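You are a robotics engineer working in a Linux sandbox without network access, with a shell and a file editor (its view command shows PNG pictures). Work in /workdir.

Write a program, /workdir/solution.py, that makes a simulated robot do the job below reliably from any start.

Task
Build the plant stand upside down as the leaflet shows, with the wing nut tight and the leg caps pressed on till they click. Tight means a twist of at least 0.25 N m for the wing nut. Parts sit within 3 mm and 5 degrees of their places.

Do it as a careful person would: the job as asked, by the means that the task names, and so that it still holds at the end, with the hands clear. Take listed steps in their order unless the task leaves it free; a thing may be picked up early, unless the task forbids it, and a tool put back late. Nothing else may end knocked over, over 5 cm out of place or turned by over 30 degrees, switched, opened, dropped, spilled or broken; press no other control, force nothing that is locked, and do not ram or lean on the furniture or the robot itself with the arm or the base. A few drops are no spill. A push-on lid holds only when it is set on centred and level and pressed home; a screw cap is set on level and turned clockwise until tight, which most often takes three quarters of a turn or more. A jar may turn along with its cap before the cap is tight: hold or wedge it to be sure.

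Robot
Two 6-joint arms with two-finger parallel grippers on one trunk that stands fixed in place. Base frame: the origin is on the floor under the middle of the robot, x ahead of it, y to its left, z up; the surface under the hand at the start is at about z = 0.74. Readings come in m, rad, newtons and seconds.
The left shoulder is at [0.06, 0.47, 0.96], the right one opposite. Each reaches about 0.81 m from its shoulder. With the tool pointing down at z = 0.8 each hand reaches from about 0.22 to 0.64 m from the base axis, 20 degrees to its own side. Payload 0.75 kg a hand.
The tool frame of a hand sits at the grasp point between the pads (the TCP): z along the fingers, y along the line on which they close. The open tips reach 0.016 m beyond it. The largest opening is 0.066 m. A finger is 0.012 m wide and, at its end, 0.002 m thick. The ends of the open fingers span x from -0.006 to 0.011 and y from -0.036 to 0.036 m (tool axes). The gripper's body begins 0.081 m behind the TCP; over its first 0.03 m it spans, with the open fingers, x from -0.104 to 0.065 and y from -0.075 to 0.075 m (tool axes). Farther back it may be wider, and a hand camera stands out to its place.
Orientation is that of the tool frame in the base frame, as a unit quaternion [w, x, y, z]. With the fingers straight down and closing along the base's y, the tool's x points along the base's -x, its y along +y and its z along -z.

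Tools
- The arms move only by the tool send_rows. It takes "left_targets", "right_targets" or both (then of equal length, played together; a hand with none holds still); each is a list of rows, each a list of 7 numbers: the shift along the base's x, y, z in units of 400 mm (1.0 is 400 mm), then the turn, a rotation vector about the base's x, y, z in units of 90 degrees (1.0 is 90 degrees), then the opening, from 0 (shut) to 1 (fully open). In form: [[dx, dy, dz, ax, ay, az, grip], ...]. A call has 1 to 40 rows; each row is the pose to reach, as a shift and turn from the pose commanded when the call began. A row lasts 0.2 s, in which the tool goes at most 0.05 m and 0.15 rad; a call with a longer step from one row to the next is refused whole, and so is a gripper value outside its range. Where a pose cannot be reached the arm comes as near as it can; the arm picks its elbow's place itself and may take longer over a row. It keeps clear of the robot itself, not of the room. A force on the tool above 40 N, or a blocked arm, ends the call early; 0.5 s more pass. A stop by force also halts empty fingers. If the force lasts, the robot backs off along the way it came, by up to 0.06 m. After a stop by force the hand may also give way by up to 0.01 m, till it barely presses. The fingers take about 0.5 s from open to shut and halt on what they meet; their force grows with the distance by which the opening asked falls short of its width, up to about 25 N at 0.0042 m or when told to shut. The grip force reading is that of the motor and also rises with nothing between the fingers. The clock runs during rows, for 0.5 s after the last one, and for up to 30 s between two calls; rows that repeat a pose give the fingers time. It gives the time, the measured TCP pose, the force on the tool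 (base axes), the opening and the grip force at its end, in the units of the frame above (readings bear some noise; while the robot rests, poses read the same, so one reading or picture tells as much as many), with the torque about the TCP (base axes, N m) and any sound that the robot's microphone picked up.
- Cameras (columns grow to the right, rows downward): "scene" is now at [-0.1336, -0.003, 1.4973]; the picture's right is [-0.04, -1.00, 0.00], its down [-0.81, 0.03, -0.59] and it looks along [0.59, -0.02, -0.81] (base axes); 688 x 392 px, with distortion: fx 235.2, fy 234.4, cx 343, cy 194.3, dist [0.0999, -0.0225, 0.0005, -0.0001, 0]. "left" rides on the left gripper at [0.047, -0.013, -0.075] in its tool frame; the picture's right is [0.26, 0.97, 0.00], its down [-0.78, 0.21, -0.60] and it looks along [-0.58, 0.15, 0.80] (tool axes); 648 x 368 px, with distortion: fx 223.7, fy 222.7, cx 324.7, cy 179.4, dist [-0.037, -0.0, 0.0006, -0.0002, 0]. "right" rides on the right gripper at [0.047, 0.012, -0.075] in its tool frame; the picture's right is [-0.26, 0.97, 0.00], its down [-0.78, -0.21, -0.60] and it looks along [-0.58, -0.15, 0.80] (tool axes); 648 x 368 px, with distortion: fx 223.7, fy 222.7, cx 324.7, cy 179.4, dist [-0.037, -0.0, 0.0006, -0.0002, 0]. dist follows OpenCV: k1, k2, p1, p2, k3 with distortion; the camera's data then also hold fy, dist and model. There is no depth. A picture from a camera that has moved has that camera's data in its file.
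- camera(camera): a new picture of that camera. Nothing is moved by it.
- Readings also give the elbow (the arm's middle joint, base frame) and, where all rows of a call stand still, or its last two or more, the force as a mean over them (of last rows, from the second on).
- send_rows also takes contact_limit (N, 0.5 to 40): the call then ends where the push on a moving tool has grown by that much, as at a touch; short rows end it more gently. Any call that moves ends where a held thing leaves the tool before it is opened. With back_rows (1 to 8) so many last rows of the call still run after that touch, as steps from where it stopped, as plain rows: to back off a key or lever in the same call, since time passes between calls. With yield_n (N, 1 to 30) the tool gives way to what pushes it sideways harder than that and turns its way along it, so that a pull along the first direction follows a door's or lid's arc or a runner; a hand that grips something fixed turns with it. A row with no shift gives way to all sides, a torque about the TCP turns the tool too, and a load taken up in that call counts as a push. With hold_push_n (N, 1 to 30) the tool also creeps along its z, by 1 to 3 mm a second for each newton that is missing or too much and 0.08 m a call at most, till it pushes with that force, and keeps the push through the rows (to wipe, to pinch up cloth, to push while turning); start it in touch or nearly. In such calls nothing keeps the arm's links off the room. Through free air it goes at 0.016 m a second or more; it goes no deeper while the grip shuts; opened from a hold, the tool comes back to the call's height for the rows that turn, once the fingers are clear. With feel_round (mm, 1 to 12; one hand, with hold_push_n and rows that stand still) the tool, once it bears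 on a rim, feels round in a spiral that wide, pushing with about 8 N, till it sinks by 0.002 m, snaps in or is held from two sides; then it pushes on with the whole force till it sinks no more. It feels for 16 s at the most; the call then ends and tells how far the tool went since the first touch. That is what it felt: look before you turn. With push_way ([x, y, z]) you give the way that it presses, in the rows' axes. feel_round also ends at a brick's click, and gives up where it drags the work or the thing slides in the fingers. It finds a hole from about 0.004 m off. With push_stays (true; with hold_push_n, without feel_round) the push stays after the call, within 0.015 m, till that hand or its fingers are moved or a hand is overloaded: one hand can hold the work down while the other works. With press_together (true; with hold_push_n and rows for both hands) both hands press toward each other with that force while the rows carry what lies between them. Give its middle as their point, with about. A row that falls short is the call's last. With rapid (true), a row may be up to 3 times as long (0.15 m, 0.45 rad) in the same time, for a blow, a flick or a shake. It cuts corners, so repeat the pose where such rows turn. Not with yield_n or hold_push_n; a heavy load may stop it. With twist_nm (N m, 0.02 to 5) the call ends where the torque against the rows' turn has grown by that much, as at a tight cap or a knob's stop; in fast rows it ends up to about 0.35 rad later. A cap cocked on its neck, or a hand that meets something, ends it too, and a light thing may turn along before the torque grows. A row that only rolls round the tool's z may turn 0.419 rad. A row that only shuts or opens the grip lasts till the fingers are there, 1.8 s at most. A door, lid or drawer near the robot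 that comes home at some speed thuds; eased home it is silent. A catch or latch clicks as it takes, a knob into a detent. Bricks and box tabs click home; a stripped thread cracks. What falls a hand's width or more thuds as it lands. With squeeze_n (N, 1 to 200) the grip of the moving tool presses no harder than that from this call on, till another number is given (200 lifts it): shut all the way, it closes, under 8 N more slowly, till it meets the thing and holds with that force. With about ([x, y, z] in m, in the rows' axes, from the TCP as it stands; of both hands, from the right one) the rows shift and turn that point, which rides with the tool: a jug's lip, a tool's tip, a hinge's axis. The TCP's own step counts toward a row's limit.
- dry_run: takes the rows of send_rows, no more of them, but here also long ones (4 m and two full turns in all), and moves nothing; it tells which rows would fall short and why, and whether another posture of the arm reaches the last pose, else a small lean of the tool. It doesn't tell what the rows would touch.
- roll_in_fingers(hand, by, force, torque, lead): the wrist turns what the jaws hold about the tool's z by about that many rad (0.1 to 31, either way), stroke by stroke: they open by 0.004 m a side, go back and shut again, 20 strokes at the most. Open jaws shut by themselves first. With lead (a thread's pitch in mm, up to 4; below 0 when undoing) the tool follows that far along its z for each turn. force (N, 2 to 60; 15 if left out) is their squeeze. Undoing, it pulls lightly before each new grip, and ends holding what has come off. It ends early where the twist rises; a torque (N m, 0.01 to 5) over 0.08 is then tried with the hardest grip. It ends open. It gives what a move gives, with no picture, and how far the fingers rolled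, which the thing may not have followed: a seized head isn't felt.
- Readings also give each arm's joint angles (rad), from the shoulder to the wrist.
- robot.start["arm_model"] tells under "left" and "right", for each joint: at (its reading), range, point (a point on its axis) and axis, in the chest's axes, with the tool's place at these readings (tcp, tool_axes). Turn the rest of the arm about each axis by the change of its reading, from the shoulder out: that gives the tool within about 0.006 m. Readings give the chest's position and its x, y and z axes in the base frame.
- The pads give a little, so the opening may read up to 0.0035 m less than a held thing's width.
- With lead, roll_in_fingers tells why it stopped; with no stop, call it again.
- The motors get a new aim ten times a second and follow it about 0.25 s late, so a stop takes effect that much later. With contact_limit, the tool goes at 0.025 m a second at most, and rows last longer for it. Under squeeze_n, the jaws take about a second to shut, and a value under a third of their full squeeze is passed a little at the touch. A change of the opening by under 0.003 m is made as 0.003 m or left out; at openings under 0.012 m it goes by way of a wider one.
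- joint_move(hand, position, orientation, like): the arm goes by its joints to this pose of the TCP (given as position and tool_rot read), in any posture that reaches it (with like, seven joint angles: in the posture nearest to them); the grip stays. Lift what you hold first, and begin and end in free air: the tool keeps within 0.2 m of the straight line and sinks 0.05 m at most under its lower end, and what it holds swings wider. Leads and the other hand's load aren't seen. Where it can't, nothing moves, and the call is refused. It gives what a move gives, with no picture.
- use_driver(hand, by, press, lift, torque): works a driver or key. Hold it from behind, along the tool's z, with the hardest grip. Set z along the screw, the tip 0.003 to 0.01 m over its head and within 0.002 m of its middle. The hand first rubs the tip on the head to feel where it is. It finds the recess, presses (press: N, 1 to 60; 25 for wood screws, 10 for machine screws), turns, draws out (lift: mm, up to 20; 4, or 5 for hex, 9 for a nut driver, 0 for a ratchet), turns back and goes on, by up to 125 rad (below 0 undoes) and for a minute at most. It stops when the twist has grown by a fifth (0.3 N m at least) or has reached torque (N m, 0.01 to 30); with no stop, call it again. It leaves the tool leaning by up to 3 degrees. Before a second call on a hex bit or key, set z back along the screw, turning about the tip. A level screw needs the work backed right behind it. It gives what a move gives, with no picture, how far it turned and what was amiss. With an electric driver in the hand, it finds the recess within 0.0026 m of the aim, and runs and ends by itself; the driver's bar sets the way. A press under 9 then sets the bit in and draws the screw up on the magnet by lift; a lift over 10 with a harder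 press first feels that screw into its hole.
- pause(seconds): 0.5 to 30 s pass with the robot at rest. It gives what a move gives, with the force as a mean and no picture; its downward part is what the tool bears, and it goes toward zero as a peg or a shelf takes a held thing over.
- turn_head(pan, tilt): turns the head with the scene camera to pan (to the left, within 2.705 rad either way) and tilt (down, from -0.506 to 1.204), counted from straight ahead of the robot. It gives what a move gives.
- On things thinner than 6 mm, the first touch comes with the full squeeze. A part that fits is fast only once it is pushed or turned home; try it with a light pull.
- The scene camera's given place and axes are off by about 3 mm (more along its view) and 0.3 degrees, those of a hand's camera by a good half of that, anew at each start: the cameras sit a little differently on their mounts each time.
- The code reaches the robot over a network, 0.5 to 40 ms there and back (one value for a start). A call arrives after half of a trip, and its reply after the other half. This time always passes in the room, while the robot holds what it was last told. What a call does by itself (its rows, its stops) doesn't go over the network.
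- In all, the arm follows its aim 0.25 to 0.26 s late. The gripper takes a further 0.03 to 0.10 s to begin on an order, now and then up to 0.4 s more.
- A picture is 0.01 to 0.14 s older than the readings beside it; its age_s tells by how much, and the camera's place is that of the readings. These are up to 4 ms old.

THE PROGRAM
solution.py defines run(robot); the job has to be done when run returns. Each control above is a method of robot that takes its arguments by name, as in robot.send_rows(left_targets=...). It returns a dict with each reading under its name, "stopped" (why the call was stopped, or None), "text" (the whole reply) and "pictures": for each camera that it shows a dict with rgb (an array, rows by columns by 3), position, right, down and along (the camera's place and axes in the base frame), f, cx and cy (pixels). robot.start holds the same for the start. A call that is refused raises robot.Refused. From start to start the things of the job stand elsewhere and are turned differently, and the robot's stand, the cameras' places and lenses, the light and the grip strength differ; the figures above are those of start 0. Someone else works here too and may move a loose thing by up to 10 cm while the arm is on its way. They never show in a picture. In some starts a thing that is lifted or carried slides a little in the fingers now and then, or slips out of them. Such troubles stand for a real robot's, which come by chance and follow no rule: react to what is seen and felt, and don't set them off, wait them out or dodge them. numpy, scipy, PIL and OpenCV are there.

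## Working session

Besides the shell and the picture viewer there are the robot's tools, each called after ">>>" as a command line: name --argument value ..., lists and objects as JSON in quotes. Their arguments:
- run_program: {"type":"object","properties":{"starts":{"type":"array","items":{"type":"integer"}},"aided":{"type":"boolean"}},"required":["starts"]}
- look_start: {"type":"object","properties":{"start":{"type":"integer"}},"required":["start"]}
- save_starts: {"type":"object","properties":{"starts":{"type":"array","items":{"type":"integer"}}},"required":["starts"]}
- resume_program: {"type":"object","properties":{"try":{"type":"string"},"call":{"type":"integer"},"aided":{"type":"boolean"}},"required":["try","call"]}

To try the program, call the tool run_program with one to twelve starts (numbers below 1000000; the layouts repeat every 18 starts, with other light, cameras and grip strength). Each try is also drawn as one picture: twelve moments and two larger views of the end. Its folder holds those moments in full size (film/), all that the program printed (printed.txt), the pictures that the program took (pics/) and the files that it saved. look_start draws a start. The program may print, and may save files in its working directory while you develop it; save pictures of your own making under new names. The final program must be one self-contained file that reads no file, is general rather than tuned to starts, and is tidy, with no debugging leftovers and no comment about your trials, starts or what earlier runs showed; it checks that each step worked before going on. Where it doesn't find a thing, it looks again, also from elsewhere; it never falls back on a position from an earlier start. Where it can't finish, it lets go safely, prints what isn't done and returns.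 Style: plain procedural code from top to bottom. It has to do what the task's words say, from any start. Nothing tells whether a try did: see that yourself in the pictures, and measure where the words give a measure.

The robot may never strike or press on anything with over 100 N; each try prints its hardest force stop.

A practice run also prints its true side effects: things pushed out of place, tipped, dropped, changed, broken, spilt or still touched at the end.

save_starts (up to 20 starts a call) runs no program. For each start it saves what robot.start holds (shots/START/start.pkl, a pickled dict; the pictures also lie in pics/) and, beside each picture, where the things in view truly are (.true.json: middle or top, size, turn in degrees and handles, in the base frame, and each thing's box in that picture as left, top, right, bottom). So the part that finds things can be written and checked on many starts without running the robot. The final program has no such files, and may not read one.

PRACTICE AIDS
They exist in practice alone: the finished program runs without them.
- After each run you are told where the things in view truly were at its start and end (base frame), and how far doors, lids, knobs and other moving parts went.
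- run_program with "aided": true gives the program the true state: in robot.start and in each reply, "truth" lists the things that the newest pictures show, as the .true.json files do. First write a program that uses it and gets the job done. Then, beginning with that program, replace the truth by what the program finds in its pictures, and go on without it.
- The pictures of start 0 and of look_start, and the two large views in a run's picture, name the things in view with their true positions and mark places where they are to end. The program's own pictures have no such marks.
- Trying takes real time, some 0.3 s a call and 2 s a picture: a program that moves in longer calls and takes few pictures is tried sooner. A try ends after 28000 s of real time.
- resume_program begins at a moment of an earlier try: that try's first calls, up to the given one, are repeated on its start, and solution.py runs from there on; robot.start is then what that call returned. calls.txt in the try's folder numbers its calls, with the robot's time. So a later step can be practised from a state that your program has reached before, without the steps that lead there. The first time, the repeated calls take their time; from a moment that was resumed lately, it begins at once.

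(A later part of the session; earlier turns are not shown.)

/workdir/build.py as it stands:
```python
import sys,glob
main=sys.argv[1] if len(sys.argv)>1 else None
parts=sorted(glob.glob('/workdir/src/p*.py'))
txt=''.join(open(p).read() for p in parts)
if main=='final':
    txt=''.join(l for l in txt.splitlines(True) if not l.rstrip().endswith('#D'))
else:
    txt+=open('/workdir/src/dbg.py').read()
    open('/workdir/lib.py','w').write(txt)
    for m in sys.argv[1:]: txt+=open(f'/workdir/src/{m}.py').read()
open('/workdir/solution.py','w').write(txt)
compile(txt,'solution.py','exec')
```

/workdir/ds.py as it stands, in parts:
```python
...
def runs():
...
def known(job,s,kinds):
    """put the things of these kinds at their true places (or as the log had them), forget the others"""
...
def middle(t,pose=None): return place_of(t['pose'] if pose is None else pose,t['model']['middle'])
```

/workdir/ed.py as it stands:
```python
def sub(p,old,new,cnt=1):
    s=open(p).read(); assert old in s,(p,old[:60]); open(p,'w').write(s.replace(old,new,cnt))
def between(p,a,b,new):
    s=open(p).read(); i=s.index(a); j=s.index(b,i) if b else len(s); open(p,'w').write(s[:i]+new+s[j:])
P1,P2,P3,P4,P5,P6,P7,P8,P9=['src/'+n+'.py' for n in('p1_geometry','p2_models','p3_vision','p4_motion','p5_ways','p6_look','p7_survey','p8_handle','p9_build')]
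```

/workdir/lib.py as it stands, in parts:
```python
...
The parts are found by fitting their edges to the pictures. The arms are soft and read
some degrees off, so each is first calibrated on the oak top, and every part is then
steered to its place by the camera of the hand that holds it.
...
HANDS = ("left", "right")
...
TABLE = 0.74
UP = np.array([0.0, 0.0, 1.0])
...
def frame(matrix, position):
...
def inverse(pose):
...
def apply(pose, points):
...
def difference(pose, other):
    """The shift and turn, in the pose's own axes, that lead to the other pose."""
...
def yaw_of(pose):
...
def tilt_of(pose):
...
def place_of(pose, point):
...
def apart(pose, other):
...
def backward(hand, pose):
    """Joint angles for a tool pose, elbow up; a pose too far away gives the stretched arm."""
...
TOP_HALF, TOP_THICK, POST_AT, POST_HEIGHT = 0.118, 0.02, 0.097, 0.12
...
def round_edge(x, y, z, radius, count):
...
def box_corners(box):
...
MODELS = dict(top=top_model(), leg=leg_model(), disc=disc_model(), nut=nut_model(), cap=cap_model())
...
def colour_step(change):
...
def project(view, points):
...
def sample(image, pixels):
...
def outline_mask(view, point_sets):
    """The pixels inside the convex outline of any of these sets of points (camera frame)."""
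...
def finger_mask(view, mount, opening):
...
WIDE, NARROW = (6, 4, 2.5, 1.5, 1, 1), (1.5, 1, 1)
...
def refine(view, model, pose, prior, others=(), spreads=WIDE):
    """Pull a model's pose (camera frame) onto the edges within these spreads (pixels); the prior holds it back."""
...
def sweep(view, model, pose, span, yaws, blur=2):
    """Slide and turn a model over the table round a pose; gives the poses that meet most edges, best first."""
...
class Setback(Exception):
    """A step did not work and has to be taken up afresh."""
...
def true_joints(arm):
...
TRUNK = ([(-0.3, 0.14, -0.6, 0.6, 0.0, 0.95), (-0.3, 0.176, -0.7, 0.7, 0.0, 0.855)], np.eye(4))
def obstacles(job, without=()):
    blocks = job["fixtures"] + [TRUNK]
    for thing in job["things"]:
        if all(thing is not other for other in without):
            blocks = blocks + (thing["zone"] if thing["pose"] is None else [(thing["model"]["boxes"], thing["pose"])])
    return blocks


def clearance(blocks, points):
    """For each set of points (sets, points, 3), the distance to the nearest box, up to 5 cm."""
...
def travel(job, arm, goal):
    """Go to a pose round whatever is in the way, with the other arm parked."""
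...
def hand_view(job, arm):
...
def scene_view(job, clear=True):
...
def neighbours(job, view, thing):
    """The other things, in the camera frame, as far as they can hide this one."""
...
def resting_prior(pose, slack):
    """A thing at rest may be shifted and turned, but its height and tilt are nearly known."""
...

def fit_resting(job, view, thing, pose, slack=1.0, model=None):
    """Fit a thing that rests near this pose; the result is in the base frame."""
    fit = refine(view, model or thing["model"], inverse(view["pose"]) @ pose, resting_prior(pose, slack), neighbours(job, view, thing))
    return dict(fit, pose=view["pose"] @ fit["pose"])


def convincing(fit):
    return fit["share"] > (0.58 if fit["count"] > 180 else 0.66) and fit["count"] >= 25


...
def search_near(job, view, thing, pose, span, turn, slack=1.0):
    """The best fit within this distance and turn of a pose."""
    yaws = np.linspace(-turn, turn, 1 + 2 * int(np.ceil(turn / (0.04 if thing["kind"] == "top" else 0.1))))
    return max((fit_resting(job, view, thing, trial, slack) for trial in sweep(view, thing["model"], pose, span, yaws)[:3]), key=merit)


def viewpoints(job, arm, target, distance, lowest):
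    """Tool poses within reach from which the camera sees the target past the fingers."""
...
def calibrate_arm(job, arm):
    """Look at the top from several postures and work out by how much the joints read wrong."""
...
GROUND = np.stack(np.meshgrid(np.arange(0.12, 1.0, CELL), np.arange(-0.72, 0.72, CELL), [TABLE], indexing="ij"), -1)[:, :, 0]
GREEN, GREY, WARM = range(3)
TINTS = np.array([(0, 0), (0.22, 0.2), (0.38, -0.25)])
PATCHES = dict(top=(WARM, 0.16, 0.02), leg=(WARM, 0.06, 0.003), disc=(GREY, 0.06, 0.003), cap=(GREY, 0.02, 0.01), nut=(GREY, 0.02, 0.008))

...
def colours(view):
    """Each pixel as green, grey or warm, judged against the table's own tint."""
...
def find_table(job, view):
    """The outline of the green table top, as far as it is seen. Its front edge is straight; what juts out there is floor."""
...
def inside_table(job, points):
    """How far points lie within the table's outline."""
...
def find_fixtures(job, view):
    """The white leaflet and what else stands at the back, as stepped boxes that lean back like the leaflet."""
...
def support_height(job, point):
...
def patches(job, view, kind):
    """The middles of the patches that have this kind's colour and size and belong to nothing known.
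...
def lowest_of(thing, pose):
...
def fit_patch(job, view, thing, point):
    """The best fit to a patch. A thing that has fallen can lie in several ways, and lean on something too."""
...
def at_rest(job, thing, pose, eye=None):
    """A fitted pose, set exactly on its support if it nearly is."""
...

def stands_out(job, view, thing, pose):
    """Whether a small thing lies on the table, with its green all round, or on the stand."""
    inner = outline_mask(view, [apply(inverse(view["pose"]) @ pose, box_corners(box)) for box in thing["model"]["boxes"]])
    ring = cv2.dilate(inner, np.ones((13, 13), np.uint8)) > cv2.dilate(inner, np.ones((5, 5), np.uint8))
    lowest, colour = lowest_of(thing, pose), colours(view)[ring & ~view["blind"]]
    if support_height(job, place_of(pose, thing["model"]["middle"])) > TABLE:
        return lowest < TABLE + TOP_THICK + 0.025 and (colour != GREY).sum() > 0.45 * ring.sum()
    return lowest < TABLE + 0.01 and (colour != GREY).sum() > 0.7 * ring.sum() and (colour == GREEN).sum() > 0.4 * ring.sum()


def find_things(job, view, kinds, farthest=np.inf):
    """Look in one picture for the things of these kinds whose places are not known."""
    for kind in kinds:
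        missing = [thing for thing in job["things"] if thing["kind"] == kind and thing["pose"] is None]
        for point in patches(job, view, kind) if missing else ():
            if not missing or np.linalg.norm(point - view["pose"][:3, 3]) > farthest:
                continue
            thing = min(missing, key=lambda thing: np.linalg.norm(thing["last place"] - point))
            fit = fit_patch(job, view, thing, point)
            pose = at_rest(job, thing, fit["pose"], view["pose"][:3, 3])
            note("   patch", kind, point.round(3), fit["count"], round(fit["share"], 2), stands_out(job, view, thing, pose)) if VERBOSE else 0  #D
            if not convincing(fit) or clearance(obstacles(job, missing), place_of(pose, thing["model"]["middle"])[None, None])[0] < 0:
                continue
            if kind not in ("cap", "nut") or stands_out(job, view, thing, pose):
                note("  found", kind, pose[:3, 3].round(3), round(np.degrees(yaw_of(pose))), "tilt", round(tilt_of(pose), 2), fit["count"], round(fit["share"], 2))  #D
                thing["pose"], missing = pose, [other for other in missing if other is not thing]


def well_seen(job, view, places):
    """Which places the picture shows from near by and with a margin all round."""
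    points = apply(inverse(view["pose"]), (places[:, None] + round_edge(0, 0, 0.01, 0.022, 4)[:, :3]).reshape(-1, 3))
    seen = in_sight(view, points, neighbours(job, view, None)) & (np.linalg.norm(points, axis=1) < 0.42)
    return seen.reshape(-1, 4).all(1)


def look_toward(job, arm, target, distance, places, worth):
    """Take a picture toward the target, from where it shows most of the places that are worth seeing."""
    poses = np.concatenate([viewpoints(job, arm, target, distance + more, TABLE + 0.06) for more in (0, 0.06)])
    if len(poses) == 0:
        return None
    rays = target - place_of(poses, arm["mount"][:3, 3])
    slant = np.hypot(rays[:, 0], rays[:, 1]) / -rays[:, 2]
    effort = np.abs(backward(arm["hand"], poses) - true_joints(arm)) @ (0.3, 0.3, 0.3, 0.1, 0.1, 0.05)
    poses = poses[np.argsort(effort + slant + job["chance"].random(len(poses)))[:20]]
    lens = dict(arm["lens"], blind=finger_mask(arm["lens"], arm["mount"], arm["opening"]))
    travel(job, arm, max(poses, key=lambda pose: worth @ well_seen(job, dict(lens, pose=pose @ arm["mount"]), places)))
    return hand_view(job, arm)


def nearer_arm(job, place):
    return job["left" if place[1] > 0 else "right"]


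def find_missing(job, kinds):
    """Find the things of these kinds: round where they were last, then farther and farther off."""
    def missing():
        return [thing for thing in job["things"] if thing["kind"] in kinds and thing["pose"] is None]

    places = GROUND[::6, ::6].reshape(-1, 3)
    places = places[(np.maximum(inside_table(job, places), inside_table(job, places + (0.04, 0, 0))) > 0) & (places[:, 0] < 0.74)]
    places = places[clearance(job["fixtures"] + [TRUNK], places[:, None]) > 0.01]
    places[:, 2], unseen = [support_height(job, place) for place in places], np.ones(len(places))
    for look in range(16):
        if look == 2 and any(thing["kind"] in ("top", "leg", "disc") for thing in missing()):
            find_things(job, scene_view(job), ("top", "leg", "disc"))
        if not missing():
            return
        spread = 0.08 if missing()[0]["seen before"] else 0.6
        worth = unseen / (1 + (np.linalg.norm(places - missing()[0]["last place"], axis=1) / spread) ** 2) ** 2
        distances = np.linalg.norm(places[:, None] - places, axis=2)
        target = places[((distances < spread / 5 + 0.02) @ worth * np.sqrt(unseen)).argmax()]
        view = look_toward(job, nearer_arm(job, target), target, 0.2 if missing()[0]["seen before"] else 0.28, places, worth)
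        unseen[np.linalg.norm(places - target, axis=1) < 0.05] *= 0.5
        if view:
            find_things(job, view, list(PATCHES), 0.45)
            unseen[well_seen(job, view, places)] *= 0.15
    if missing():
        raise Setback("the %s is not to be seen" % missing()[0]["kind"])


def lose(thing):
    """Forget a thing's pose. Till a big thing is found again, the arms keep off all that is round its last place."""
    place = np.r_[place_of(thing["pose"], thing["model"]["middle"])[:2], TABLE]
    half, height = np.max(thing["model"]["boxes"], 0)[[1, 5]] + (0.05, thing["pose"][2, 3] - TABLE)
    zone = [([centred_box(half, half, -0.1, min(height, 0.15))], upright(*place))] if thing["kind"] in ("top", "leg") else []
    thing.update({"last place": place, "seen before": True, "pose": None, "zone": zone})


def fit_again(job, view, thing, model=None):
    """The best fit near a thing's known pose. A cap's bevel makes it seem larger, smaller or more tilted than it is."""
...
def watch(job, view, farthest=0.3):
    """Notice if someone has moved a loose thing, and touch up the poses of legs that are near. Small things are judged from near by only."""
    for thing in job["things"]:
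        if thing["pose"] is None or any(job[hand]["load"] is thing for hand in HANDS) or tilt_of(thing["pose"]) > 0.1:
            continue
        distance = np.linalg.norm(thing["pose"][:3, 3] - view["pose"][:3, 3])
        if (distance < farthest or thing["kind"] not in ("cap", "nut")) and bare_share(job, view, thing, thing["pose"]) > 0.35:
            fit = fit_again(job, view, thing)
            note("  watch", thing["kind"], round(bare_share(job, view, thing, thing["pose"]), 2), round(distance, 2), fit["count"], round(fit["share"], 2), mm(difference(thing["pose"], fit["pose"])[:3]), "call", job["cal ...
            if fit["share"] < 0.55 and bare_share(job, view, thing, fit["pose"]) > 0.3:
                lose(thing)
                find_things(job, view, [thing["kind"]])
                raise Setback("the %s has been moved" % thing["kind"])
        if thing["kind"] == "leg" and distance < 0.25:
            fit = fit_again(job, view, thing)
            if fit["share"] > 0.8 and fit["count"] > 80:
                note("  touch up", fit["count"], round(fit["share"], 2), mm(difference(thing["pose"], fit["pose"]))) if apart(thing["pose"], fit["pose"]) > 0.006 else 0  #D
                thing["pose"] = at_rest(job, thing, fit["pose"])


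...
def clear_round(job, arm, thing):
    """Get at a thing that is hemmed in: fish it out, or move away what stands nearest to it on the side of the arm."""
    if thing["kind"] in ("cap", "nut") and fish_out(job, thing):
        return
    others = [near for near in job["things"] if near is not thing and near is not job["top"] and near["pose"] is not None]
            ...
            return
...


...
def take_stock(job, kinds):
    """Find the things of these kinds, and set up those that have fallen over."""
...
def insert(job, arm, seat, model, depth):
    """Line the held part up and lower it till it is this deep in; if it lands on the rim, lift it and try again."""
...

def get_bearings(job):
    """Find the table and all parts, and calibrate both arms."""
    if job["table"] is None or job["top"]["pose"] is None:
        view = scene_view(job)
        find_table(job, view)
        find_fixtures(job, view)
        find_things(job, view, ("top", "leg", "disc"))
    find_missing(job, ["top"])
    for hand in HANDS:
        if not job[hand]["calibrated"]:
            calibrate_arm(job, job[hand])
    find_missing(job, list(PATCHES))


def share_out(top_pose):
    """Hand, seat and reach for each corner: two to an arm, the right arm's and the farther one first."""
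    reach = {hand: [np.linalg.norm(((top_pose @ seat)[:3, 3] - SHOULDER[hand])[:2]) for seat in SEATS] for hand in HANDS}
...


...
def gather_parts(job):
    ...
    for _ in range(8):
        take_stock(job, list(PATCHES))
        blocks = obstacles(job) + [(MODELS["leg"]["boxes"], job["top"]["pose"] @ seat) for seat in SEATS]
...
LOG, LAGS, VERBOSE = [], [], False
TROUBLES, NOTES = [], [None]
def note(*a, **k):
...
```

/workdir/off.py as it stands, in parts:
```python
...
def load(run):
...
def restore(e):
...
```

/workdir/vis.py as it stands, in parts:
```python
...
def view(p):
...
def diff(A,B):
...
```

```bash
cd /workdir && python - <<'E'
from ed import *
between(P6,"def fit_resting","def convincing",'''def well_lit(view, place):
    """The view as it is, or smoothed and brightened if this place lies in deep shadow."""
    around = apply(inverse(view["pose"]), place + round_edge(0, 0, 0, 0.022, 12)[:, :3])
    if np.percentile(sample(view["image"], project(view, around)).mean(1), 60) > 30:
        return view
    if "brightened" not in view:
        image = np.minimum(255, 3 * cv2.GaussianBlur(view["image"], (0, 0), 0.8))
        grain = np.median(colour_step(np.diff(image[::4], axis=1))[image[::4, 1:].mean(2) < 150])
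        view["brightened"] = dict({key: view[key] for key in ("pose", "focal", "centre", "dist", "blind")}, image=image, grain=grain)
    return view["brightened"]


def fit_resting(job, view, thing, pose, slack=1.0, model=None, spreads=WIDE):
    """Fit a thing that rests near this pose; the result is in the base frame."""
    fit = refine(well_lit(view, place_of(pose, thing["model"]["middle"])), model or thing["model"], inverse(view["pose"]) @ pose,
                 resting_prior(pose, slack), neighbours(job, view, thing), spreads)
    return dict(fit, pose=view["pose"] @ fit["pose"])


''')
sub(P6,'''    return max((fit_resting(job, view, thing, trial, slack) for trial in sweep(view, thing["model"], pose, span, yaws)[:3]), key=merit)
''','''    trials = sweep(well_lit(view, place_of(pose, thing["model"]["middle"])), thing["model"], pose, span, yaws)[:3]
    return max((fit_resting(job, view, thing, trial, slack, spreads=spreads) for trial in trials for spreads in (WIDE, WIDE[2:])), key=merit)
''')
E
python build.py xrun
cat > v/s3.py <<'E'
import sys; sys.path.insert(0,'.')
from ds import *
import lib
def region(job,v,t,pose):
    inner=outline_mask(v,[apply(inverse(v['pose'])@pose,box_corners(b)) for b in t['model']['boxes']])
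    ring=(cv2.dilate(inner,np.ones((13,13),np.uint8))>cv2.dilate(inner,np.ones((5,5),np.uint8)))
    own=PATCHES[t['kind']][0]; c=colours(v); ins=(inner>0)&~v['blind']; rr=ring&~v['blind']; g=v['image'].mean(2)
    if ins.sum()==0 or rr.sum()==0: return [0]*3
    return [(c[ins]==own).mean(),(c[rr]!=own).sum()/ring.sum(),(c[rr]==GREEN).sum()/ring.sum()]
out=[]
for i,(name,s,L) in enumerate(runs()):
    if i%2!=int(sys.argv[1]): continue
    job,_,v=restore(L[0]); known(job,s,['top']); find_table(job,v); find_fixtures(job,v); table,fix=job['table'],job['fixtures']
    for e in [L[0]]+[e for e in L if e['arm'] is not None and e['arm']['calibrated']][:6]:
        job,arm,v=restore(e); job.update(table=table,fixtures=fix); eye=v['pose'][:3,3]
        for kind,thing,kn in (('leg',job['things'][1],['top']),('disc',job['things'][5],['top','leg'])):
            known(job,s,kn)
            for p in patches(job,v,kind):
                if arm and np.linalg.norm(p-eye)>0.45: continue
                T=min([t for t in TRUE[s%18] if t['kind']==kind],key=lambda t:np.linalg.norm((middle(t)-p)[:2]))
                f=fit_patch(job,v,thing,p); P=at_rest(job,thing,f['pose'],eye)
                T=min([t for t in TRUE[s%18] if t['kind']==kind],key=lambda t:apart(P,t['pose']))
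                out.append(dict(name=name,s=s,call=e['call']+1,scene=arm is None,kind=kind,p=p,d=np.linalg.norm((middle(T)-p)[:2]),f=[f['count'],f['share'],apart(P,T['pose']),abs(difference(P,T['pose'])[5]),
                   clearance(obstacles(job),middle(thing,P)[None,None])[0]]+region(job,v,thing,P)))
pickle.dump(out,open(f'v/s3_{sys.argv[1]}.pkl','wb'))
E
export OMP_NUM_THREADS=1; time (python v/s3.py 0 & python v/s3.py 1; wait)
cat > v/s3r.py <<'E'
import pickle,numpy as np
np.set_printoptions(precision=2,suppress=True,linewidth=200)
R=sum([pickle.load(open(f'v/s3_{k}.pkl','rb')) for k in (0,1)],[]); print(len(R),len({r['s'] for r in R}))
def conv(f): return f[1]>(0.58 if f[0]>180 else 0.66) and f[0]>=25 and f[4]>=0
for scene in (True,False):
  for kind in ('leg','disc'):
    X=[r for r in R if r['scene']==scene and r['kind']==kind]
    ok=lambda r: r['f'][2]<0.02 and (kind=='disc' or r['f'][3]<0.2)
    A=np.array([r['f'] for r in X if ok(r)]); print(scene,kind,len(X),'right',len(A),'convincing',sum(conv(f) for f in A))
    A=np.array([f for f in A if conv(f)])
    for q in (0,1,5,50): print('  ',q,np.percentile(A,q,axis=0))
    for r in X:
        if not ok(r) and conv(r['f']): print('   FALSE',r['name'],r['call'],r['p'],round(r['d'],3),np.array(r['f']))
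E
python v/s3r.py
```

```text
2422 47
True leg 376 right 259 convincing 256
   0 [188.     0.67   0.     0.     0.05   0.89   0.75   0.75]
   1 [196.2    0.71   0.     0.     0.05   0.89   0.77   0.75]
   5 [216.75   0.78   0.     0.     0.05   0.9    0.84   0.81]
   50 [244.     0.88   0.01   0.01   0.05   0.97   1.     0.98]
   FALSE 021_start72 6 [ 0.39 -0.59  0.74] 0.066 [236.     0.84   0.01   1.47   0.05   0.64   0.77   0.77]
   FALSE 021_start72 6 [ 0.46 -0.64  0.74] 0.149 [210.     0.75   0.02   1.46   0.05   0.51   0.76   0.76]
   FALSE 021_start72 6 [ 0.34 -0.62  0.74] 0.063 [236.     0.84   0.01   1.47   0.05   0.65   0.77   0.77]
   FALSE 021_start74 6 [0.66 0.26 0.74] 0.002 [259.     0.85   0.01   0.26   0.05   0.92   1.     1.  ]
   FALSE 021_start74 6 [0.72 0.24 0.74] 0.06 [259.     0.85   0.01   0.26   0.05   0.92   1.     1.  ]
   FALSE 021_start77 6 [ 0.76 -0.51  0.74] 0.436 [209.     0.69   0.35   2.16   0.01   0.61   0.71   0.43]
   FALSE 021_start77 6 [ 0.55 -0.2   0.74] 0.068 [191.     0.74   0.     1.84   0.04   0.55   0.72   0.61]
   FALSE 021_start77 6 [0.59 0.29 0.74] 0.068 [219.     0.84   0.     1.59   0.04   0.57   0.79   0.79]
   FALSE 021_start82 6 [0.42 0.27 0.74] 0.072 [224.     0.78   0.01   0.46   0.05   0.89   0.93   0.93]
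   FALSE 021_start85 6 [ 0.55 -0.32  0.74] 0.06 [188.     0.73   0.01   0.4    0.05   0.95   0.96   0.95]
   FALSE 022_start76 6 [ 0.44 -0.54  0.74] 0.064 [242.     0.8    0.01   0.25   0.05   0.97   0.97   0.97]
   FALSE 022_start76 6 [0.52 0.09 0.74] 0.067 [185.     0.67   0.03   1.14   0.05   0.7    0.54   0.54]
   FALSE 022_start83 6 [ 0.42 -0.56  0.74] 0.059 [193.     0.69   0.01   1.83   0.05   0.56   0.75   0.73]
   FALSE 027_start87 6 [0.62 0.27 0.74] 0.059 [213.     0.7    0.01   2.14   0.05   0.45   0.75   0.48]
   FALSE 027_start87 6 [ 0.54 -0.23  0.74] 0.096 [229.     0.8    0.01   1.8    0.05   0.58   0.58   0.58]
   FALSE 027_start94 6 [ 0.44 -0.53  0.74] 0.056 [251.     0.83   0.01   0.25   0.05   0.97   0.97   0.97]
   FALSE 027_start94 6 [ 0.47 -0.41  0.74] 0.057 [189.     0.65   0.     1.58   0.05   0.58   0.75   0.73]
   FALSE 027_start99 6 [ 0.74 -0.64  0.74] 0.345 [188.     0.61   0.3    2.77   0.03   0.57   0.7    0.4 ]
   FALSE 027_start99 6 [ 0.38 -0.3   0.74] 0.064 [202.     0.73   0.02   0.38   0.05   0.93   0.88   0.88]
   FALSE 027_start99 6 [ 0.58 -0.37  0.74] 0.058 [207.     0.75   0.02   1.42   0.05   0.5    0.8    0.8 ]
   FALSE 028_start101 6 [ 0.43 -0.56  0.74] 0.068 [182.     0.65   0.01   1.83   0.05   0.56   0.76   0.72]
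   FALSE 028_start115 6 [ 0.66 -0.36  0.74] 0.066 [239.     0.78   0.01   0.33   0.05   0.97   0.88   0.88]
   FALSE 028_start115 6 [ 0.6  -0.31  0.74] 0.06 [223.     0.77   0.01   0.32   0.05   0.97   0.88   0.88]
   FALSE 028_start128 6 [0.66 0.26 0.74] 0.003 [237.     0.81   0.     0.27   0.05   0.91   0.99   0.99]
   FALSE 028_start128 6 [0.72 0.25 0.74] 0.063 [246.     0.81   0.     0.25   0.05   0.91   0.99   0.99]
   FALSE 028_start128 6 [ 0.66 -0.43  0.74] 0.066 [189.     0.65   0.02   0.01   0.05   0.84   1.     1.  ]
   FALSE 030_start144 6 [ 0.39 -0.57  0.74] 0.062 [225.     0.81   0.01   1.47   0.05   0.61   0.77   0.77]
   FALSE 030_start144 6 [ 0.45 -0.62  0.74] 0.134 [200.     0.72   0.02   1.47   0.05   0.47   0.78   0.78]
   FALSE 030_start148 6 [ 0.44 -0.54  0.74] 0.065 [240.     0.79   0.     0.25   0.05   0.98   0.96   0.96]
   FALSE 030_start152 6 [0.55 0.32 0.74] 0.062 [189.     0.68   0.02   1.1    0.05   0.61   0.78   0.78]
   FALSE 030_start152 6 [ 0.64 -0.24  0.74] 0.059 [204.     0.69   0.02   2.2    0.05   0.5    0.75   0.75]
   FALSE 030_start155 6 [ 0.42 -0.56  0.74] 0.061 [200.     0.71   0.01   1.82   0.05   0.55   0.76   0.74]
   FALSE 030_start155 6 [0.64 0.34 0.74] 0.151 [220.     0.76   0.     1.82   0.05   0.54   0.79   0.79]
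   FALSE 030_start159 6 [0.63 0.26 0.74] 0.069 [199.     0.65   0.01   2.15   0.05   0.45   0.75   0.46]
   FALSE 030_start159 6 [ 0.52 -0.24  0.74] 0.067 [207.     0.74   0.01   1.82   0.05   0.57   0.58   0.58]
   FALSE 030_start164 6 [0.73 0.24 0.74] 0.073 [245.     0.8    0.01   0.27   0.05   0.95   0.99   0.99]
   FALSE 021_start78 6 [ 0.76 -0.55  0.74] 0.369 [185.     0.6    0.37   1.06   0.02   0.6    0.7    0.42]
   FALSE 021_start80 6 [0.56 0.33 0.74] 0.071 [189.     0.68   0.02   1.1    0.05   0.61   0.79   0.79]
   FALSE 021_start84 6 [0.66 0.36 0.74] 0.071 [261.     0.86   0.01   0.2    0.05   0.93   1.     0.91]
   FALSE 021_start84 6 [ 0.48 -0.2   0.74] 0.067 [219.     0.72   0.01   2.2    0.05   0.39   0.76   0.75]
   FALSE 021_start84 6 [ 0.54 -0.22  0.74] 0.134 [212.     0.71   0.01   2.2    0.05   0.38   0.76   0.76]
   FALSE 021_start88 6 [ 0.56 -0.26  0.74] 0.06 [193.     0.7    0.01   1.86   0.05   0.85   0.6    0.6 ]
   FALSE 021_start88 6 [0.61 0.42 0.74] 0.055 [232.     0.8    0.01   0.46   0.05   0.9    0.96   0.96]
   FALSE 021_start88 6 [0.46 0.34 0.74] 0.135 [222.     0.7    0.04   1.11   0.05   0.5    0.62   0.62]
   FALSE 022_start81 6 [ 0.38 -0.32  0.74] 0.062 [189.     0.72   0.01   0.39   0.05   0.95   0.88   0.88]
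   FALSE 022_start81 6 [ 0.58 -0.38  0.74] 0.061 [229.     0.83   0.01   1.4    0.05   0.63   0.79   0.79]
   FALSE 027_start86 6 [0.35 0.2  0.74] 0.065 [225.     0.75   0.     1.56   0.05   0.49   0.8    0.8 ]
   FALSE 027_start89 6 [ 0.45 -0.56  0.74] 0.056 [221.     0.79   0.     1.4    0.05   0.59   0.78   0.78]
   FALSE 027_start89 6 [0.62 0.12 0.74] 0.063 [215.     0.72   0.01   1.94   0.05   0.48   0.78   0.76]
   FALSE 027_start89 6 [0.45 0.05 0.74] 0.066 [186.     0.71   0.01   1.96   0.01   0.59   0.38   0.38]
   FALSE 028_start100 6 [0.41 0.27 0.74] 0.066 [209.     0.75   0.01   0.49   0.05   0.89   0.91   0.91]
   FALSE 028_start100 6 [ 0.44 -0.37  0.74] 0.057 [204.     0.7    0.01   0.95   0.05   0.62   0.78   0.78]
   FALSE 028_start100 6 [0.72 0.3  0.74] 0.061 [204.     0.73   0.01   1.01   0.05   0.64   0.72   0.71]
   FALSE 028_start102 6 [ 0.74 -0.21  0.74] 0.063 [220.     0.76   0.02   1.51   0.05   0.5    0.82   0.82]
   FALSE 028_start106 6 [ 0.57 -0.26  0.74] 0.057 [193.     0.7    0.02   1.85   0.05   0.85   0.62   0.62]
   FALSE 028_start106 6 [0.61 0.43 0.74] 0.059 [235.     0.8    0.01   0.47   0.05   0.88   0.97   0.97]
   FALSE 028_start106 6 [0.46 0.35 0.74] 0.065 [221.     0.79   0.01   0.3    0.05   0.9    0.98   0.98]
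   FALSE 028_start106 6 [ 0.62 -0.36  0.74] 0.067 [207.     0.68   0.01   1.95   0.05   0.58   0.73   0.73]
   FALSE 028_start113 6 [ 0.75 -0.5   0.74] 0.424 [206.     0.68   0.33   2.15   0.02   0.62   0.7    0.43]
   FALSE 028_start113 6 [0.35 0.33 0.74] 0.065 [186.     0.67   0.01   0.2    0.05   0.9    0.91   0.91]
   FALSE 028_start113 6 [0.58 0.3  0.74] 0.06 [238.     0.85   0.     1.6    0.04   0.59   0.79   0.78]
   FALSE 028_start113 6 [ 0.55 -0.18  0.74] 0.061 [187.     0.73   0.01   1.83   0.04   0.57   0.71   0.6 ]
   FALSE 028_start125 6 [ 0.45 -0.56  0.74] 0.06 [240.     0.79   0.01   1.41   0.05   0.6    0.78   0.78]
   FALSE 028_start125 6 [0.62 0.12 0.74] 0.062 [214.     0.7    0.01   1.96   0.05   0.51   0.77   0.75]
   FALSE 028_start125 6 [0.46 0.06 0.74] 0.066 [214.     0.77   0.01   0.37   0.05   0.93   0.94   0.93]
   FALSE 030_start138 6 [ 0.48 -0.2   0.74] 0.063 [211.     0.69   0.01   2.21   0.05   0.38   0.76   0.76]
   FALSE 030_start146 6 [0.47 0.12 0.74] 0.06 [183.     0.65   0.01   0.55   0.05   0.62   0.8    0.8 ]
   FALSE 030_start150 6 [ 0.75 -0.55  0.74] 0.36 [181.     0.59   0.37   1.06   0.05   0.59   0.7    0.4 ]
   FALSE 030_start153 6 [ 0.75 -0.65  0.74] 0.354 [186.     0.61   0.31   2.77   0.05   0.56   0.69   0.4 ]
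   FALSE 030_start153 6 [ 0.37 -0.31  0.74] 0.059 [205.     0.74   0.01   0.38   0.05   0.95   0.91   0.91]
   FALSE 030_start153 6 [ 0.58 -0.37  0.74] 0.057 [220.     0.79   0.     1.41   0.05   0.63   0.8    0.8 ]
   FALSE 030_start158 6 [0.36 0.2  0.74] 0.066 [199.     0.66   0.     1.56   0.05   0.51   0.8    0.8 ]
   FALSE 030_start161 6 [ 0.45 -0.56  0.74] 0.06 [218.     0.78   0.01   1.41   0.05   0.6    0.78   0.78]
   FALSE 030_start161 6 [0.46 0.06 0.74] 0.07 [201.     0.79   0.     0.31   0.05   0.98   0.95   0.95]
True disc 242 right 47 convincing 47
   0 [110.     0.69   0.     0.08   0.05   0.74   0.62   0.62]
   1 [114.6    0.72   0.     0.09   0.05   0.75   0.62   0.62]
   5 [130.9    0.89   0.     0.11   0.05   0.79   1.     0.79]
   50 [145.     0.91   0.01   1.85   0.05   0.82   1.     1.  ]
   FALSE 030_start150 6 [ 0.76 -0.47  0.74] 1.091 [109.     0.7    1.09   2.21   0.     0.67   0.91   0.27]
   FALSE 030_start153 6 [ 0.76 -0.57  0.74] 1.049 [120.     0.76   1.06   1.73   0.02   0.72   1.     0.29]
False leg 830 right 424 convincing 376
   0 [33.    0.64  0.    0.    0.05  0.42  0.22  0.22]
   1 [40.75  0.7   0.    0.    0.05  0.83  0.24  0.24]
   5 [72.    0.81  0.    0.    0.05  0.94  0.37  0.37]
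   50 [193.     0.96   0.01   0.01   0.05   0.99   0.88   0.86]
   FALSE 021_start74 46 [0.7  0.19 0.74] 0.08 [184.     0.74   0.01   1.55   0.05   0.6    0.73   0.73]
   FALSE 021_start74 46 [0.41 0.16 0.74] 0.057 [228.     0.77   0.     1.55   0.05   0.45   0.72   0.72]
   FALSE 021_start74 53 [ 0.52 -0.18  0.74] 0.063 [194.     0.73   0.01   1.53   0.01   0.88   0.33   0.33]
   FALSE 021_start77 41 [0.39 0.34 0.74] 0.092 [188.     0.88   0.1    0.13   0.05   0.97   0.77   0.77]
   FALSE 021_start82 52 [0.72 0.31 0.74] 0.068 [188.     0.65   0.     1.58   0.05   0.58   0.76   0.76]
   FALSE 021_start82 52 [0.33 0.24 0.74] 0.064 [159.     0.85   0.01   1.57   0.05   0.45   0.75   0.64]
   FALSE 021_start85 49 [ 0.46 -0.24  0.74] 0.065 [187.     0.64   0.01   1.59   0.05   0.39   0.79   0.79]
   FALSE 021_start85 49 [ 0.32 -0.14  0.74] 0.072 [208.     0.83   0.01   1.5    0.05   0.63   0.6    0.4 ]
   FALSE 021_start85 49 [ 0.26 -0.19  0.74] 0.063 [182.     0.69   0.01   1.5    0.05   0.73   0.6    0.5 ]
   FALSE 021_start85 55 [0.36 0.22 0.74] 0.036 [192.     0.72   0.     1.57   0.02   0.74   0.58   0.38]
   FALSE 022_start76 42 [0.46 0.05 0.74] 0.07 [128.     0.86   0.01   1.55   0.05   0.54   0.59   0.59]
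   FALSE 022_start83 39 [0.37 0.26 0.74] 0.063 [77.    0.68  0.    1.57  0.05  0.39  0.3   0.3 ]
   FALSE 022_start83 52 [0.54 0.31 0.74] 0.063 [170.     0.79   0.     1.58   0.05   0.43   0.73   0.73]
   FALSE 022_start83 52 [0.47 0.29 0.74] 0.057 [170.     0.79   0.     1.58   0.05   0.43   0.73   0.73]
   FALSE 027_start87 53 [ 0.66 -0.24  0.74] 0.061 [175.     0.72   0.01   1.56   0.05   0.53   0.71   0.71]
   FALSE 027_start92 38 [0.4  0.18 0.74] 0.059 [254.     0.93   0.06   0.03   0.05   0.98   0.99   0.82]
   FALSE 027_start92 44 [0.41 0.17 0.74] 0.057 [266.     0.93   0.06   0.02   0.05   0.99   0.96   0.63]
   FALSE 027_start92 44 [0.35 0.14 0.74] 0.117 [190.     0.68   0.06   1.59   0.05   0.61   0.81   0.35]
   FALSE 027_start92 48 [ 0.4  -0.2   0.74] 0.093 [178.     0.86   0.     1.58   0.05   0.49   0.48   0.42]
   FALSE 027_start92 54 [0.68 0.2  0.74] 0.064 [141.     0.7    0.02   1.11   0.05   0.74   0.64   0.45]
   FALSE 027_start94 41 [0.46 0.05 0.74] 0.07 [225.     0.78   0.01   1.53   0.05   0.51   0.61   0.61]
   FALSE 028_start101 123 [0.47 0.28 0.74] 0.128 [141.     0.7    0.     3.     0.05   0.67   0.32   0.32]
   FALSE 028_start103 38 [0.3  0.29 0.74] 0.063 [95.    0.85  0.    1.86  0.05  0.94  0.15  0.13]
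   FALSE 028_start103 50 [ 0.32 -0.14  0.74] 0.068 [125.     0.68   0.01   1.56   0.05   0.6    0.61   0.59]
   FALSE 028_start103 56 [0.49 0.24 0.74] 0.06 [130.     0.7    0.     1.54   0.05   0.58   0.69   0.69]
   FALSE 028_start111 42 [ 0.44 -0.28  0.74] 0.051 [90.    0.75  0.09  1.58  0.05  0.86  0.31  0.31]
   FALSE 028_start111 48 [ 0.48 -0.36  0.74] 0.068 [208.     0.83   0.     1.59   0.05   0.62   0.59   0.59]
   FALSE 028_start128 53 [0.68 0.2  0.74] 0.066 [193.     0.77   0.01   1.55   0.05   0.64   0.76   0.76]
   FALSE 030_start144 47 [0.3  0.19 0.74] 0.06 [178.     0.77   0.     1.55   0.05   0.65   0.52   0.23]
   FALSE 030_start148 45 [0.46 0.05 0.74] 0.07 [165.     0.89   0.01   1.56   0.05   0.46   0.65   0.65]
   FALSE 030_start152 40 [ 0.41 -0.15  0.74] 0.063 [172.     0.74   0.     1.57   0.05   0.54   0.66   0.66]
   FALSE 030_start152 43 [0.58 0.31 0.74] 0.069 [184.     0.64   0.     1.59   0.05   0.63   0.82   0.81]
   FALSE 030_start152 43 [0.54 0.21 0.74] 0.053 [98.    0.68  0.1   1.64  0.05  0.77  0.43  0.43]
   FALSE 030_start155 45 [ 0.34 -0.56  0.74] 0.04 [227.     0.82   0.09   0.09   0.05   0.97   0.99   0.46]
   FALSE 030_start159 44 [ 0.47 -0.18  0.74] 0.054 [218.     0.97   0.06   0.06   0.05   1.     0.97   0.92]
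   FALSE 030_start159 44 [ 0.52 -0.16  0.74] 0.106 [147.     0.83   0.06   1.5    0.04   0.57   0.65   0.65]
   FALSE 030_start159 44 [ 0.67 -0.23  0.74] 0.066 [228.     0.83   0.01   1.59   0.05   0.6    0.8    0.8 ]
   FALSE 030_start159 47 [0.62 0.24 0.74] 0.058 [189.     0.67   0.     1.56   0.05   0.58   0.77   0.77]
   FALSE 030_start159 51 [ 0.47 -0.18  0.74] 0.056 [194.     1.     0.06   0.06   0.05   1.     0.87   0.87]
   FALSE 030_start164 48 [ 0.45 -0.18  0.74] 0.061 [189.     0.66   0.01   1.58   0.01   0.81   0.42   0.33]
   FALSE 030_start164 55 [0.42 0.14 0.74] 0.058 [182.     0.63   0.01   1.57   0.05   0.62   0.77   0.77]
   FALSE 021_start75 43 [ 0.44 -0.28  0.74] 0.059 [114.     0.77   0.09   1.58   0.05   0.81   0.5    0.5 ]
   FALSE 021_start75 53 [ 0.48 -0.35  0.74] 0.066 [215.     0.86   0.     1.58   0.05   0.61   0.58   0.58]
   FALSE 021_start78 43 [0.46 0.19 0.74] 0.062 [173.     0.82   0.     1.58   0.05   0.72   0.4    0.4 ]
   FALSE 021_start80 42 [ 0.4  -0.15  0.74] 0.06 [165.     0.8    0.     1.55   0.05   0.6    0.62   0.62]
   FALSE 021_start88 47 [0.4  0.34 0.74] 0.066 [175.     0.81   0.     1.58   0.05   0.48   0.54   0.31]
   FALSE 022_start81 51 [ 0.31 -0.26  0.74] 0.064 [196.     0.78   0.     1.59   0.05   0.51   0.82   0.82]
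   FALSE 027_start86 40 [0.27 0.17 0.74] 0.068 [167.     0.68   0.01   1.57   0.05   0.63   0.35   0.31]
   FALSE 027_start86 46 [0.59 0.28 0.74] 0.055 [124.     0.7    0.01   1.57   0.05   0.45   0.56   0.56]
   FALSE 027_start86 49 [ 0.38 -0.37  0.74] 0.06 [167.     0.91   0.     1.56   0.05   0.87   0.29   0.29]
   FALSE 027_start93 38 [0.57 0.32 0.74] 0.079 [135.     0.71   0.02   0.37   0.05   0.89   0.4    0.4 ]
   FALSE 027_start93 57 [0.39 0.26 0.74] 0.065 [128.     0.68   0.01   1.55   0.05   0.58   0.46   0.37]
   FALSE 027_start93 57 [0.37 0.32 0.74] 0.125 [111.     0.88   0.03   2.76   0.05   0.78   0.3    0.16]
   FALSE 028_start100 46 [0.33 0.23 0.74] 0.062 [139.     0.68   0.     1.58   0.05   0.48   0.51   0.42]
   FALSE 028_start100 55 [0.32 0.22 0.74] 0.064 [181.     0.63   0.     1.57   0.05   0.57   0.78   0.42]
   FALSE 028_start100 58 [ 0.36 -0.3   0.74] 0.068 [171.     0.76   0.     1.57   0.05   0.54   0.48   0.47]
   FALSE 028_start102 41 [ 0.64 -0.17  0.74] 0.064 [173.     0.71   0.01   1.57   0.05   0.51   0.85   0.85]
   FALSE 028_start110 37 [0.44 0.18 0.74] 0.022 [102.     0.8    0.08   1.58   0.05   0.98   0.38   0.38]
   FALSE 028_start110 43 [0.72 0.22 0.74] 0.073 [175.     0.83   0.01   1.56   0.05   0.64   0.76   0.76]
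   FALSE 028_start113 41 [0.38 0.32 0.74] 0.077 [184.     0.94   0.09   0.11   0.05   0.99   0.98   0.98]
   FALSE 028_start113 41 [0.37 0.38 0.74] 0.126 [84.    0.68  0.09  1.32  0.05  0.86  0.61  0.61]
   FALSE 028_start113 45 [ 0.56 -0.18  0.74] 0.068 [138.     0.79   0.01   1.57   0.03   0.53   0.53   0.36]
   FALSE 028_start113 48 [0.4  0.32 0.74] 0.088 [151.     0.97   0.09   0.11   0.05   1.     0.62   0.62]
   FALSE 028_start113 50 [0.41 0.34 0.74] 0.108 [67.    0.94  0.09  0.11  0.05  1.    0.31  0.31]
   FALSE 028_start113 53 [ 0.56 -0.17  0.74] 0.069 [162.     0.8    0.02   1.31   0.04   0.74   0.68   0.3 ]
   FALSE 028_start125 46 [0.36 0.04 0.74] 0.067 [183.     0.69   0.01   1.57   0.05   0.41   0.78   0.78]
   FALSE 030_start146 56 [0.42 0.14 0.74] 0.064 [184.     0.63   0.01   1.58   0.05   0.64   0.69   0.69]
   FALSE 030_start150 40 [ 0.35 -0.27  0.74] 0.124 [189.     0.99   0.05   3.09   0.05   1.     0.85   0.85]
   FALSE 030_start150 40 [ 0.41 -0.28  0.74] 0.072 [144.     0.69   0.05   1.66   0.05   0.61   0.46   0.46]
   FALSE 030_start150 53 [ 0.37 -0.26  0.74] 0.114 [140.     0.74   0.05   3.09   0.05   0.99   0.41   0.41]
   FALSE 030_start150 53 [ 0.42 -0.3   0.74] 0.055 [134.     0.68   0.     1.56   0.05   0.88   0.23   0.23]
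   FALSE 030_start153 46 [ 0.6  -0.37  0.74] 0.077 [172.     0.92   0.     1.59   0.05   0.81   0.54   0.51]
   FALSE 030_start153 52 [ 0.31 -0.26  0.74] 0.064 [186.     0.77   0.     1.61   0.05   0.56   0.81   0.81]
   FALSE 030_start153 52 [ 0.25 -0.31  0.74] 0.062 [152.     0.66   0.02   1.55   0.05   0.65   0.81   0.8 ]
   FALSE 030_start158 42 [ 0.38 -0.48  0.74] 0.066 [147.     0.73   0.     1.57   0.05   0.7    0.44   0.44]
   FALSE 030_start161 41 [ 0.33 -0.56  0.74] 0.061 [90.    0.93  0.08  0.15  0.05  1.    1.    1.  ]
False disc 974 right 71 convincing 71
   0 [35.    0.75  0.    0.08  0.05  0.66  0.42  0.42]
   1 [35.7   0.76  0.    0.08  0.05  0.79  0.43  0.43]
   5 [47.5   0.78  0.    0.11  0.05  0.9   0.45  0.45]
   50 [129.     0.91   0.01   1.7    0.05   0.94   0.88   0.86]
real	4m17.919s
user	8m14.854s
sys	0m0.939s
```

```bash
cd /workdir && python - <<'E'
from ed import *
between(P7,"def stands_out","def well_seen",'''def stands_out(job, view, thing, pose):
    """Whether a leg is gold all over, or a grey thing lies on the table, with its green all round, or on the stand."""
    inner = outline_mask(view, [apply(inverse(view["pose"]) @ pose, box_corners(box)) for box in thing["model"]["boxes"]])
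    if PATCHES[thing["kind"]][0] == WARM:
        return thing["kind"] == "top" or (colours(view)[(inner > 0) & ~view["blind"]] == WARM).mean() > 0.8
    ring = cv2.dilate(inner, np.ones((13, 13), np.uint8)) > cv2.dilate(inner, np.ones((5, 5), np.uint8))
    lowest, colour = lowest_of(thing, pose), colours(view)[ring & ~view["blind"]]
    if support_height(job, place_of(pose, thing["model"]["middle"])) > TABLE:
        return lowest < TABLE + TOP_THICK + 0.025 and (colour != GREY).sum() > 0.45 * ring.sum()
    return lowest < TABLE + 0.01 and (colour != GREY).sum() > 0.7 * ring.sum() and (colour == GREEN).sum() > 0.4 * ring.sum()


def missing(job, kinds):
    return [thing for thing in job["things"] if thing["kind"] in kinds and thing["pose"] is None]


def recognise(job, view, thing, point):
    """The pose of a thing at a patch, or None if the patch is something else. The nut's hub looks much like a cap."""
    fit, kind = fit_patch(job, view, thing, point), thing["kind"]
    pose = at_rest(job, thing, fit["pose"], view["pose"][:3, 3])
    note("   patch", kind, point.round(3), fit["count"], round(fit["share"], 2), fit["count"] and stands_out(job, view, thing, pose)) if VERBOSE else 0  #D
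    if not convincing(fit) or not stands_out(job, view, thing, pose):
        return None
    spots = np.array([[place_of(pose, thing["model"]["middle"]), pose[:3, 3] + UP * 0.005]])
    if clearance(obstacles(job, missing(job, [kind])), spots[:, :1 + (kind == "leg")])[0] < 0:
        return None
    if kind == "cap" and fit_patch(job, view, dict(kind="nut", model=MODELS["nut"], dropped=False), point)["share"] > fit["share"]:
        return None
    note("  found", kind, pose[:3, 3].round(3), round(np.degrees(yaw_of(pose))), "tilt", round(tilt_of(pose), 2), fit["count"], round(fit["share"], 2))  #D
    return pose


def find_things(job, view, kinds, farthest=np.inf):
    """Look in one picture for the things of these kinds whose places are not known. Gives the small patches that it cannot make out."""
    doubts = []
    for kind in kinds:
        points = patches(job, view, kind) if missing(job, [kind]) else []
        while points and missing(job, [kind]):
            point = points.pop(0)
            if np.linalg.norm(point - view["pose"][:3, 3]) > farthest:
                continue
            thing = min(missing(job, [kind]), key=lambda thing: np.linalg.norm(thing["last place"] - point))
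            thing["pose"] = recognise(job, view, thing, point)
            if thing["pose"] is not None:
                points = [other for other in patches(job, view, kind) if any(np.linalg.norm(other - left) < 0.03 for left in points)]
            elif kind in SMALL:
                doubts.append(point)
    return doubts


''')
between(P7,"def look_toward","def nearer_arm",'''def look_toward(job, arm, target, distance, places, worth):
    """Take a picture toward the target, from where it shows most of the places that are worth seeing.
    While a leg may stand anywhere, the hand keeps above its height."""
    lowest = TABLE + (0.06 if all(leg["seen before"] for leg in missing(job, ["leg"])) else POST_HEIGHT + 0.05)
    poses = np.concatenate([viewpoints(job, arm, target, distance + more, lowest) for more in (0, 0.06)])
    if len(poses) == 0:
        return None
    rays = target - place_of(poses, arm["mount"][:3, 3])
    slant = np.hypot(rays[:, 0], rays[:, 1]) / -rays[:, 2]
    effort = np.abs(backward(arm["hand"], poses) - true_joints(arm)) @ (0.3, 0.3, 0.3, 0.1, 0.1, 0.05)
    poses = poses[np.argsort(effort + slant + job["chance"].random(len(poses)))[:20]]
    lens = dict(arm["lens"], blind=finger_mask(arm["lens"], arm["mount"], arm["opening"]))
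    travel(job, arm, max(poses, key=lambda pose: worth @ well_seen(job, dict(lens, pose=pose @ arm["mount"]), places)))
    return hand_view(job, arm)


''')
between(P7,"def find_missing","def lose",'''def find_missing(job, kinds):
    """Find the things of these kinds: round where they were last, then farther and farther off.
    Every other look is a close one at a small patch that could not be made out."""
    places = GROUND[::6, ::6].reshape(-1, 3)
    places = places[(np.maximum(inside_table(job, places), inside_table(job, places + (0.04, 0, 0))) > 0) & (places[:, 0] < 0.74)]
    places = places[clearance(job["fixtures"] + [TRUNK], places[:, None]) > 0.01]
    places[:, 2], unseen = [support_height(job, place) for place in places], np.ones(len(places))
    doubts, checked = [], []
    for look in range(24):
        if look == 2 and missing(job, set(kinds) & set(LARGE)):
            find_things(job, scene_view(job), LARGE)
        if not missing(job, kinds):
            return
        thing = missing(job, kinds)[0]
        known = checked + [other["pose"][:3, 3] for other in job["things"] if other["kind"] in SMALL and other["pose"] is not None]
        doubts = [doubt for doubt in doubts if all(np.linalg.norm(doubt - place) > 0.03 for place in known)]
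        if look % 2 and doubts and thing["kind"] in SMALL:
            target = min(doubts, key=lambda doubt: np.linalg.norm(doubt - thing["last place"]))
            note("  close look", target.round(3))  #D
            view = look_toward(job, nearer_arm(job, target), target, 0.17, target[None], np.ones(1))
            checked.append(target)
        else:
            spread, distance = (0.08, 0.2) if thing["seen before"] else (0.6, 0.28)
            worth = unseen / (1 + (np.linalg.norm(places - thing["last place"], axis=1) / spread) ** 2) ** 2
            target = places[((np.linalg.norm(places[:, None] - places, axis=2) < spread / 5 + 0.02) @ worth * np.sqrt(unseen)).argmax()]
            view = look_toward(job, nearer_arm(job, target), target, distance, places, worth)
        unseen[np.linalg.norm(places - target, axis=1) < 0.05] *= 0.5
        if view:
            watch(job, view, 0)
            doubts += find_things(job, view, LARGE + SMALL, 0.45)
            unseen[well_seen(job, view, places)] *= 0.15
    if missing(job, kinds):
        raise Setback("the %s is not to be seen" % missing(job, kinds)[0]["kind"])


''')
sub(P7,'''PATCHES = dict(''','''LARGE, SMALL = ["top", "leg", "disc"], ["nut", "cap"]
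PATCHES = dict(''')
sub(P7,'''thing["kind"] not in ("cap", "nut")) and bare_share''','''thing["kind"] in LARGE) and bare_share''')
sub(P8,'''if thing["kind"] in ("cap", "nut") and fish_out''','''if thing["kind"] in SMALL and fish_out''')
between(P9,"def get_bearings","def share_out",'''def get_bearings(job):
    """Find the table and all parts afresh, and calibrate both arms."""
    view = scene_view(job)
    for thing in job["things"][1:]:
        thing.update({"pose": None, "seen before": False, "zone": []})
    find_table(job, view)
    find_fixtures(job, view)
    find_things(job, view, LARGE)
    find_missing(job, ["top"])
    for hand in HANDS:
        if not job[hand]["calibrated"]:
            calibrate_arm(job, job[hand])
    find_missing(job, LARGE + SMALL)


''')
sub(P9,'take_stock(job, list(PATCHES))','take_stock(job, LARGE + SMALL)')
E
grep -n "list(PATCHES)\|missing = \|missing()" src/*.py fake.py; python build.py xrun; cat > v/s4.py <<'E'
import sys; sys.path.insert(0,'.')
from ds import *
import lib,io
lib.NOTES[0]=io.StringIO()
for i,(name,s,L) in enumerate(runs()):
    if i%2!=int(sys.argv[1]): continue
    job,_,v=restore(L[0]); known(job,s,[]); find_table(job,v); find_fixtures(job,v); find_things(job,v,LARGE)
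    msg=[]
    for t in job['things'][:6]:
        if t['pose'] is None: msg.append('no '+t['kind']); continue
        T=min([u for u in TRUE[s%18] if u['kind']==t['kind']],key=lambda u:apart(u['pose'],t['pose']))
        d=apart(T['pose'],t['pose']); y=abs(difference(T['pose'],t['pose'])[5])
        if d>0.018 or (t['kind']=='leg' and y>0.12): msg.append('%s off %.3f %.2f'%(t['kind'],d,y))
    if msg: print(name,msg)
print('done')
E
export OMP_NUM_THREADS=1; time (python v/s4.py 0 & python v/s4.py 1; wait)
```

```text
021_start78 ['no disc']
030_start150 ['no disc']
030_start158 ['leg off 0.003 0.13']
done
021_start74 ['leg off 0.007 0.26']
028_start101 ['no leg']
028_start128 ['leg off 0.003 0.27']
done
real	0m41.424s
user	1m20.594s
sys	0m0.757s
```

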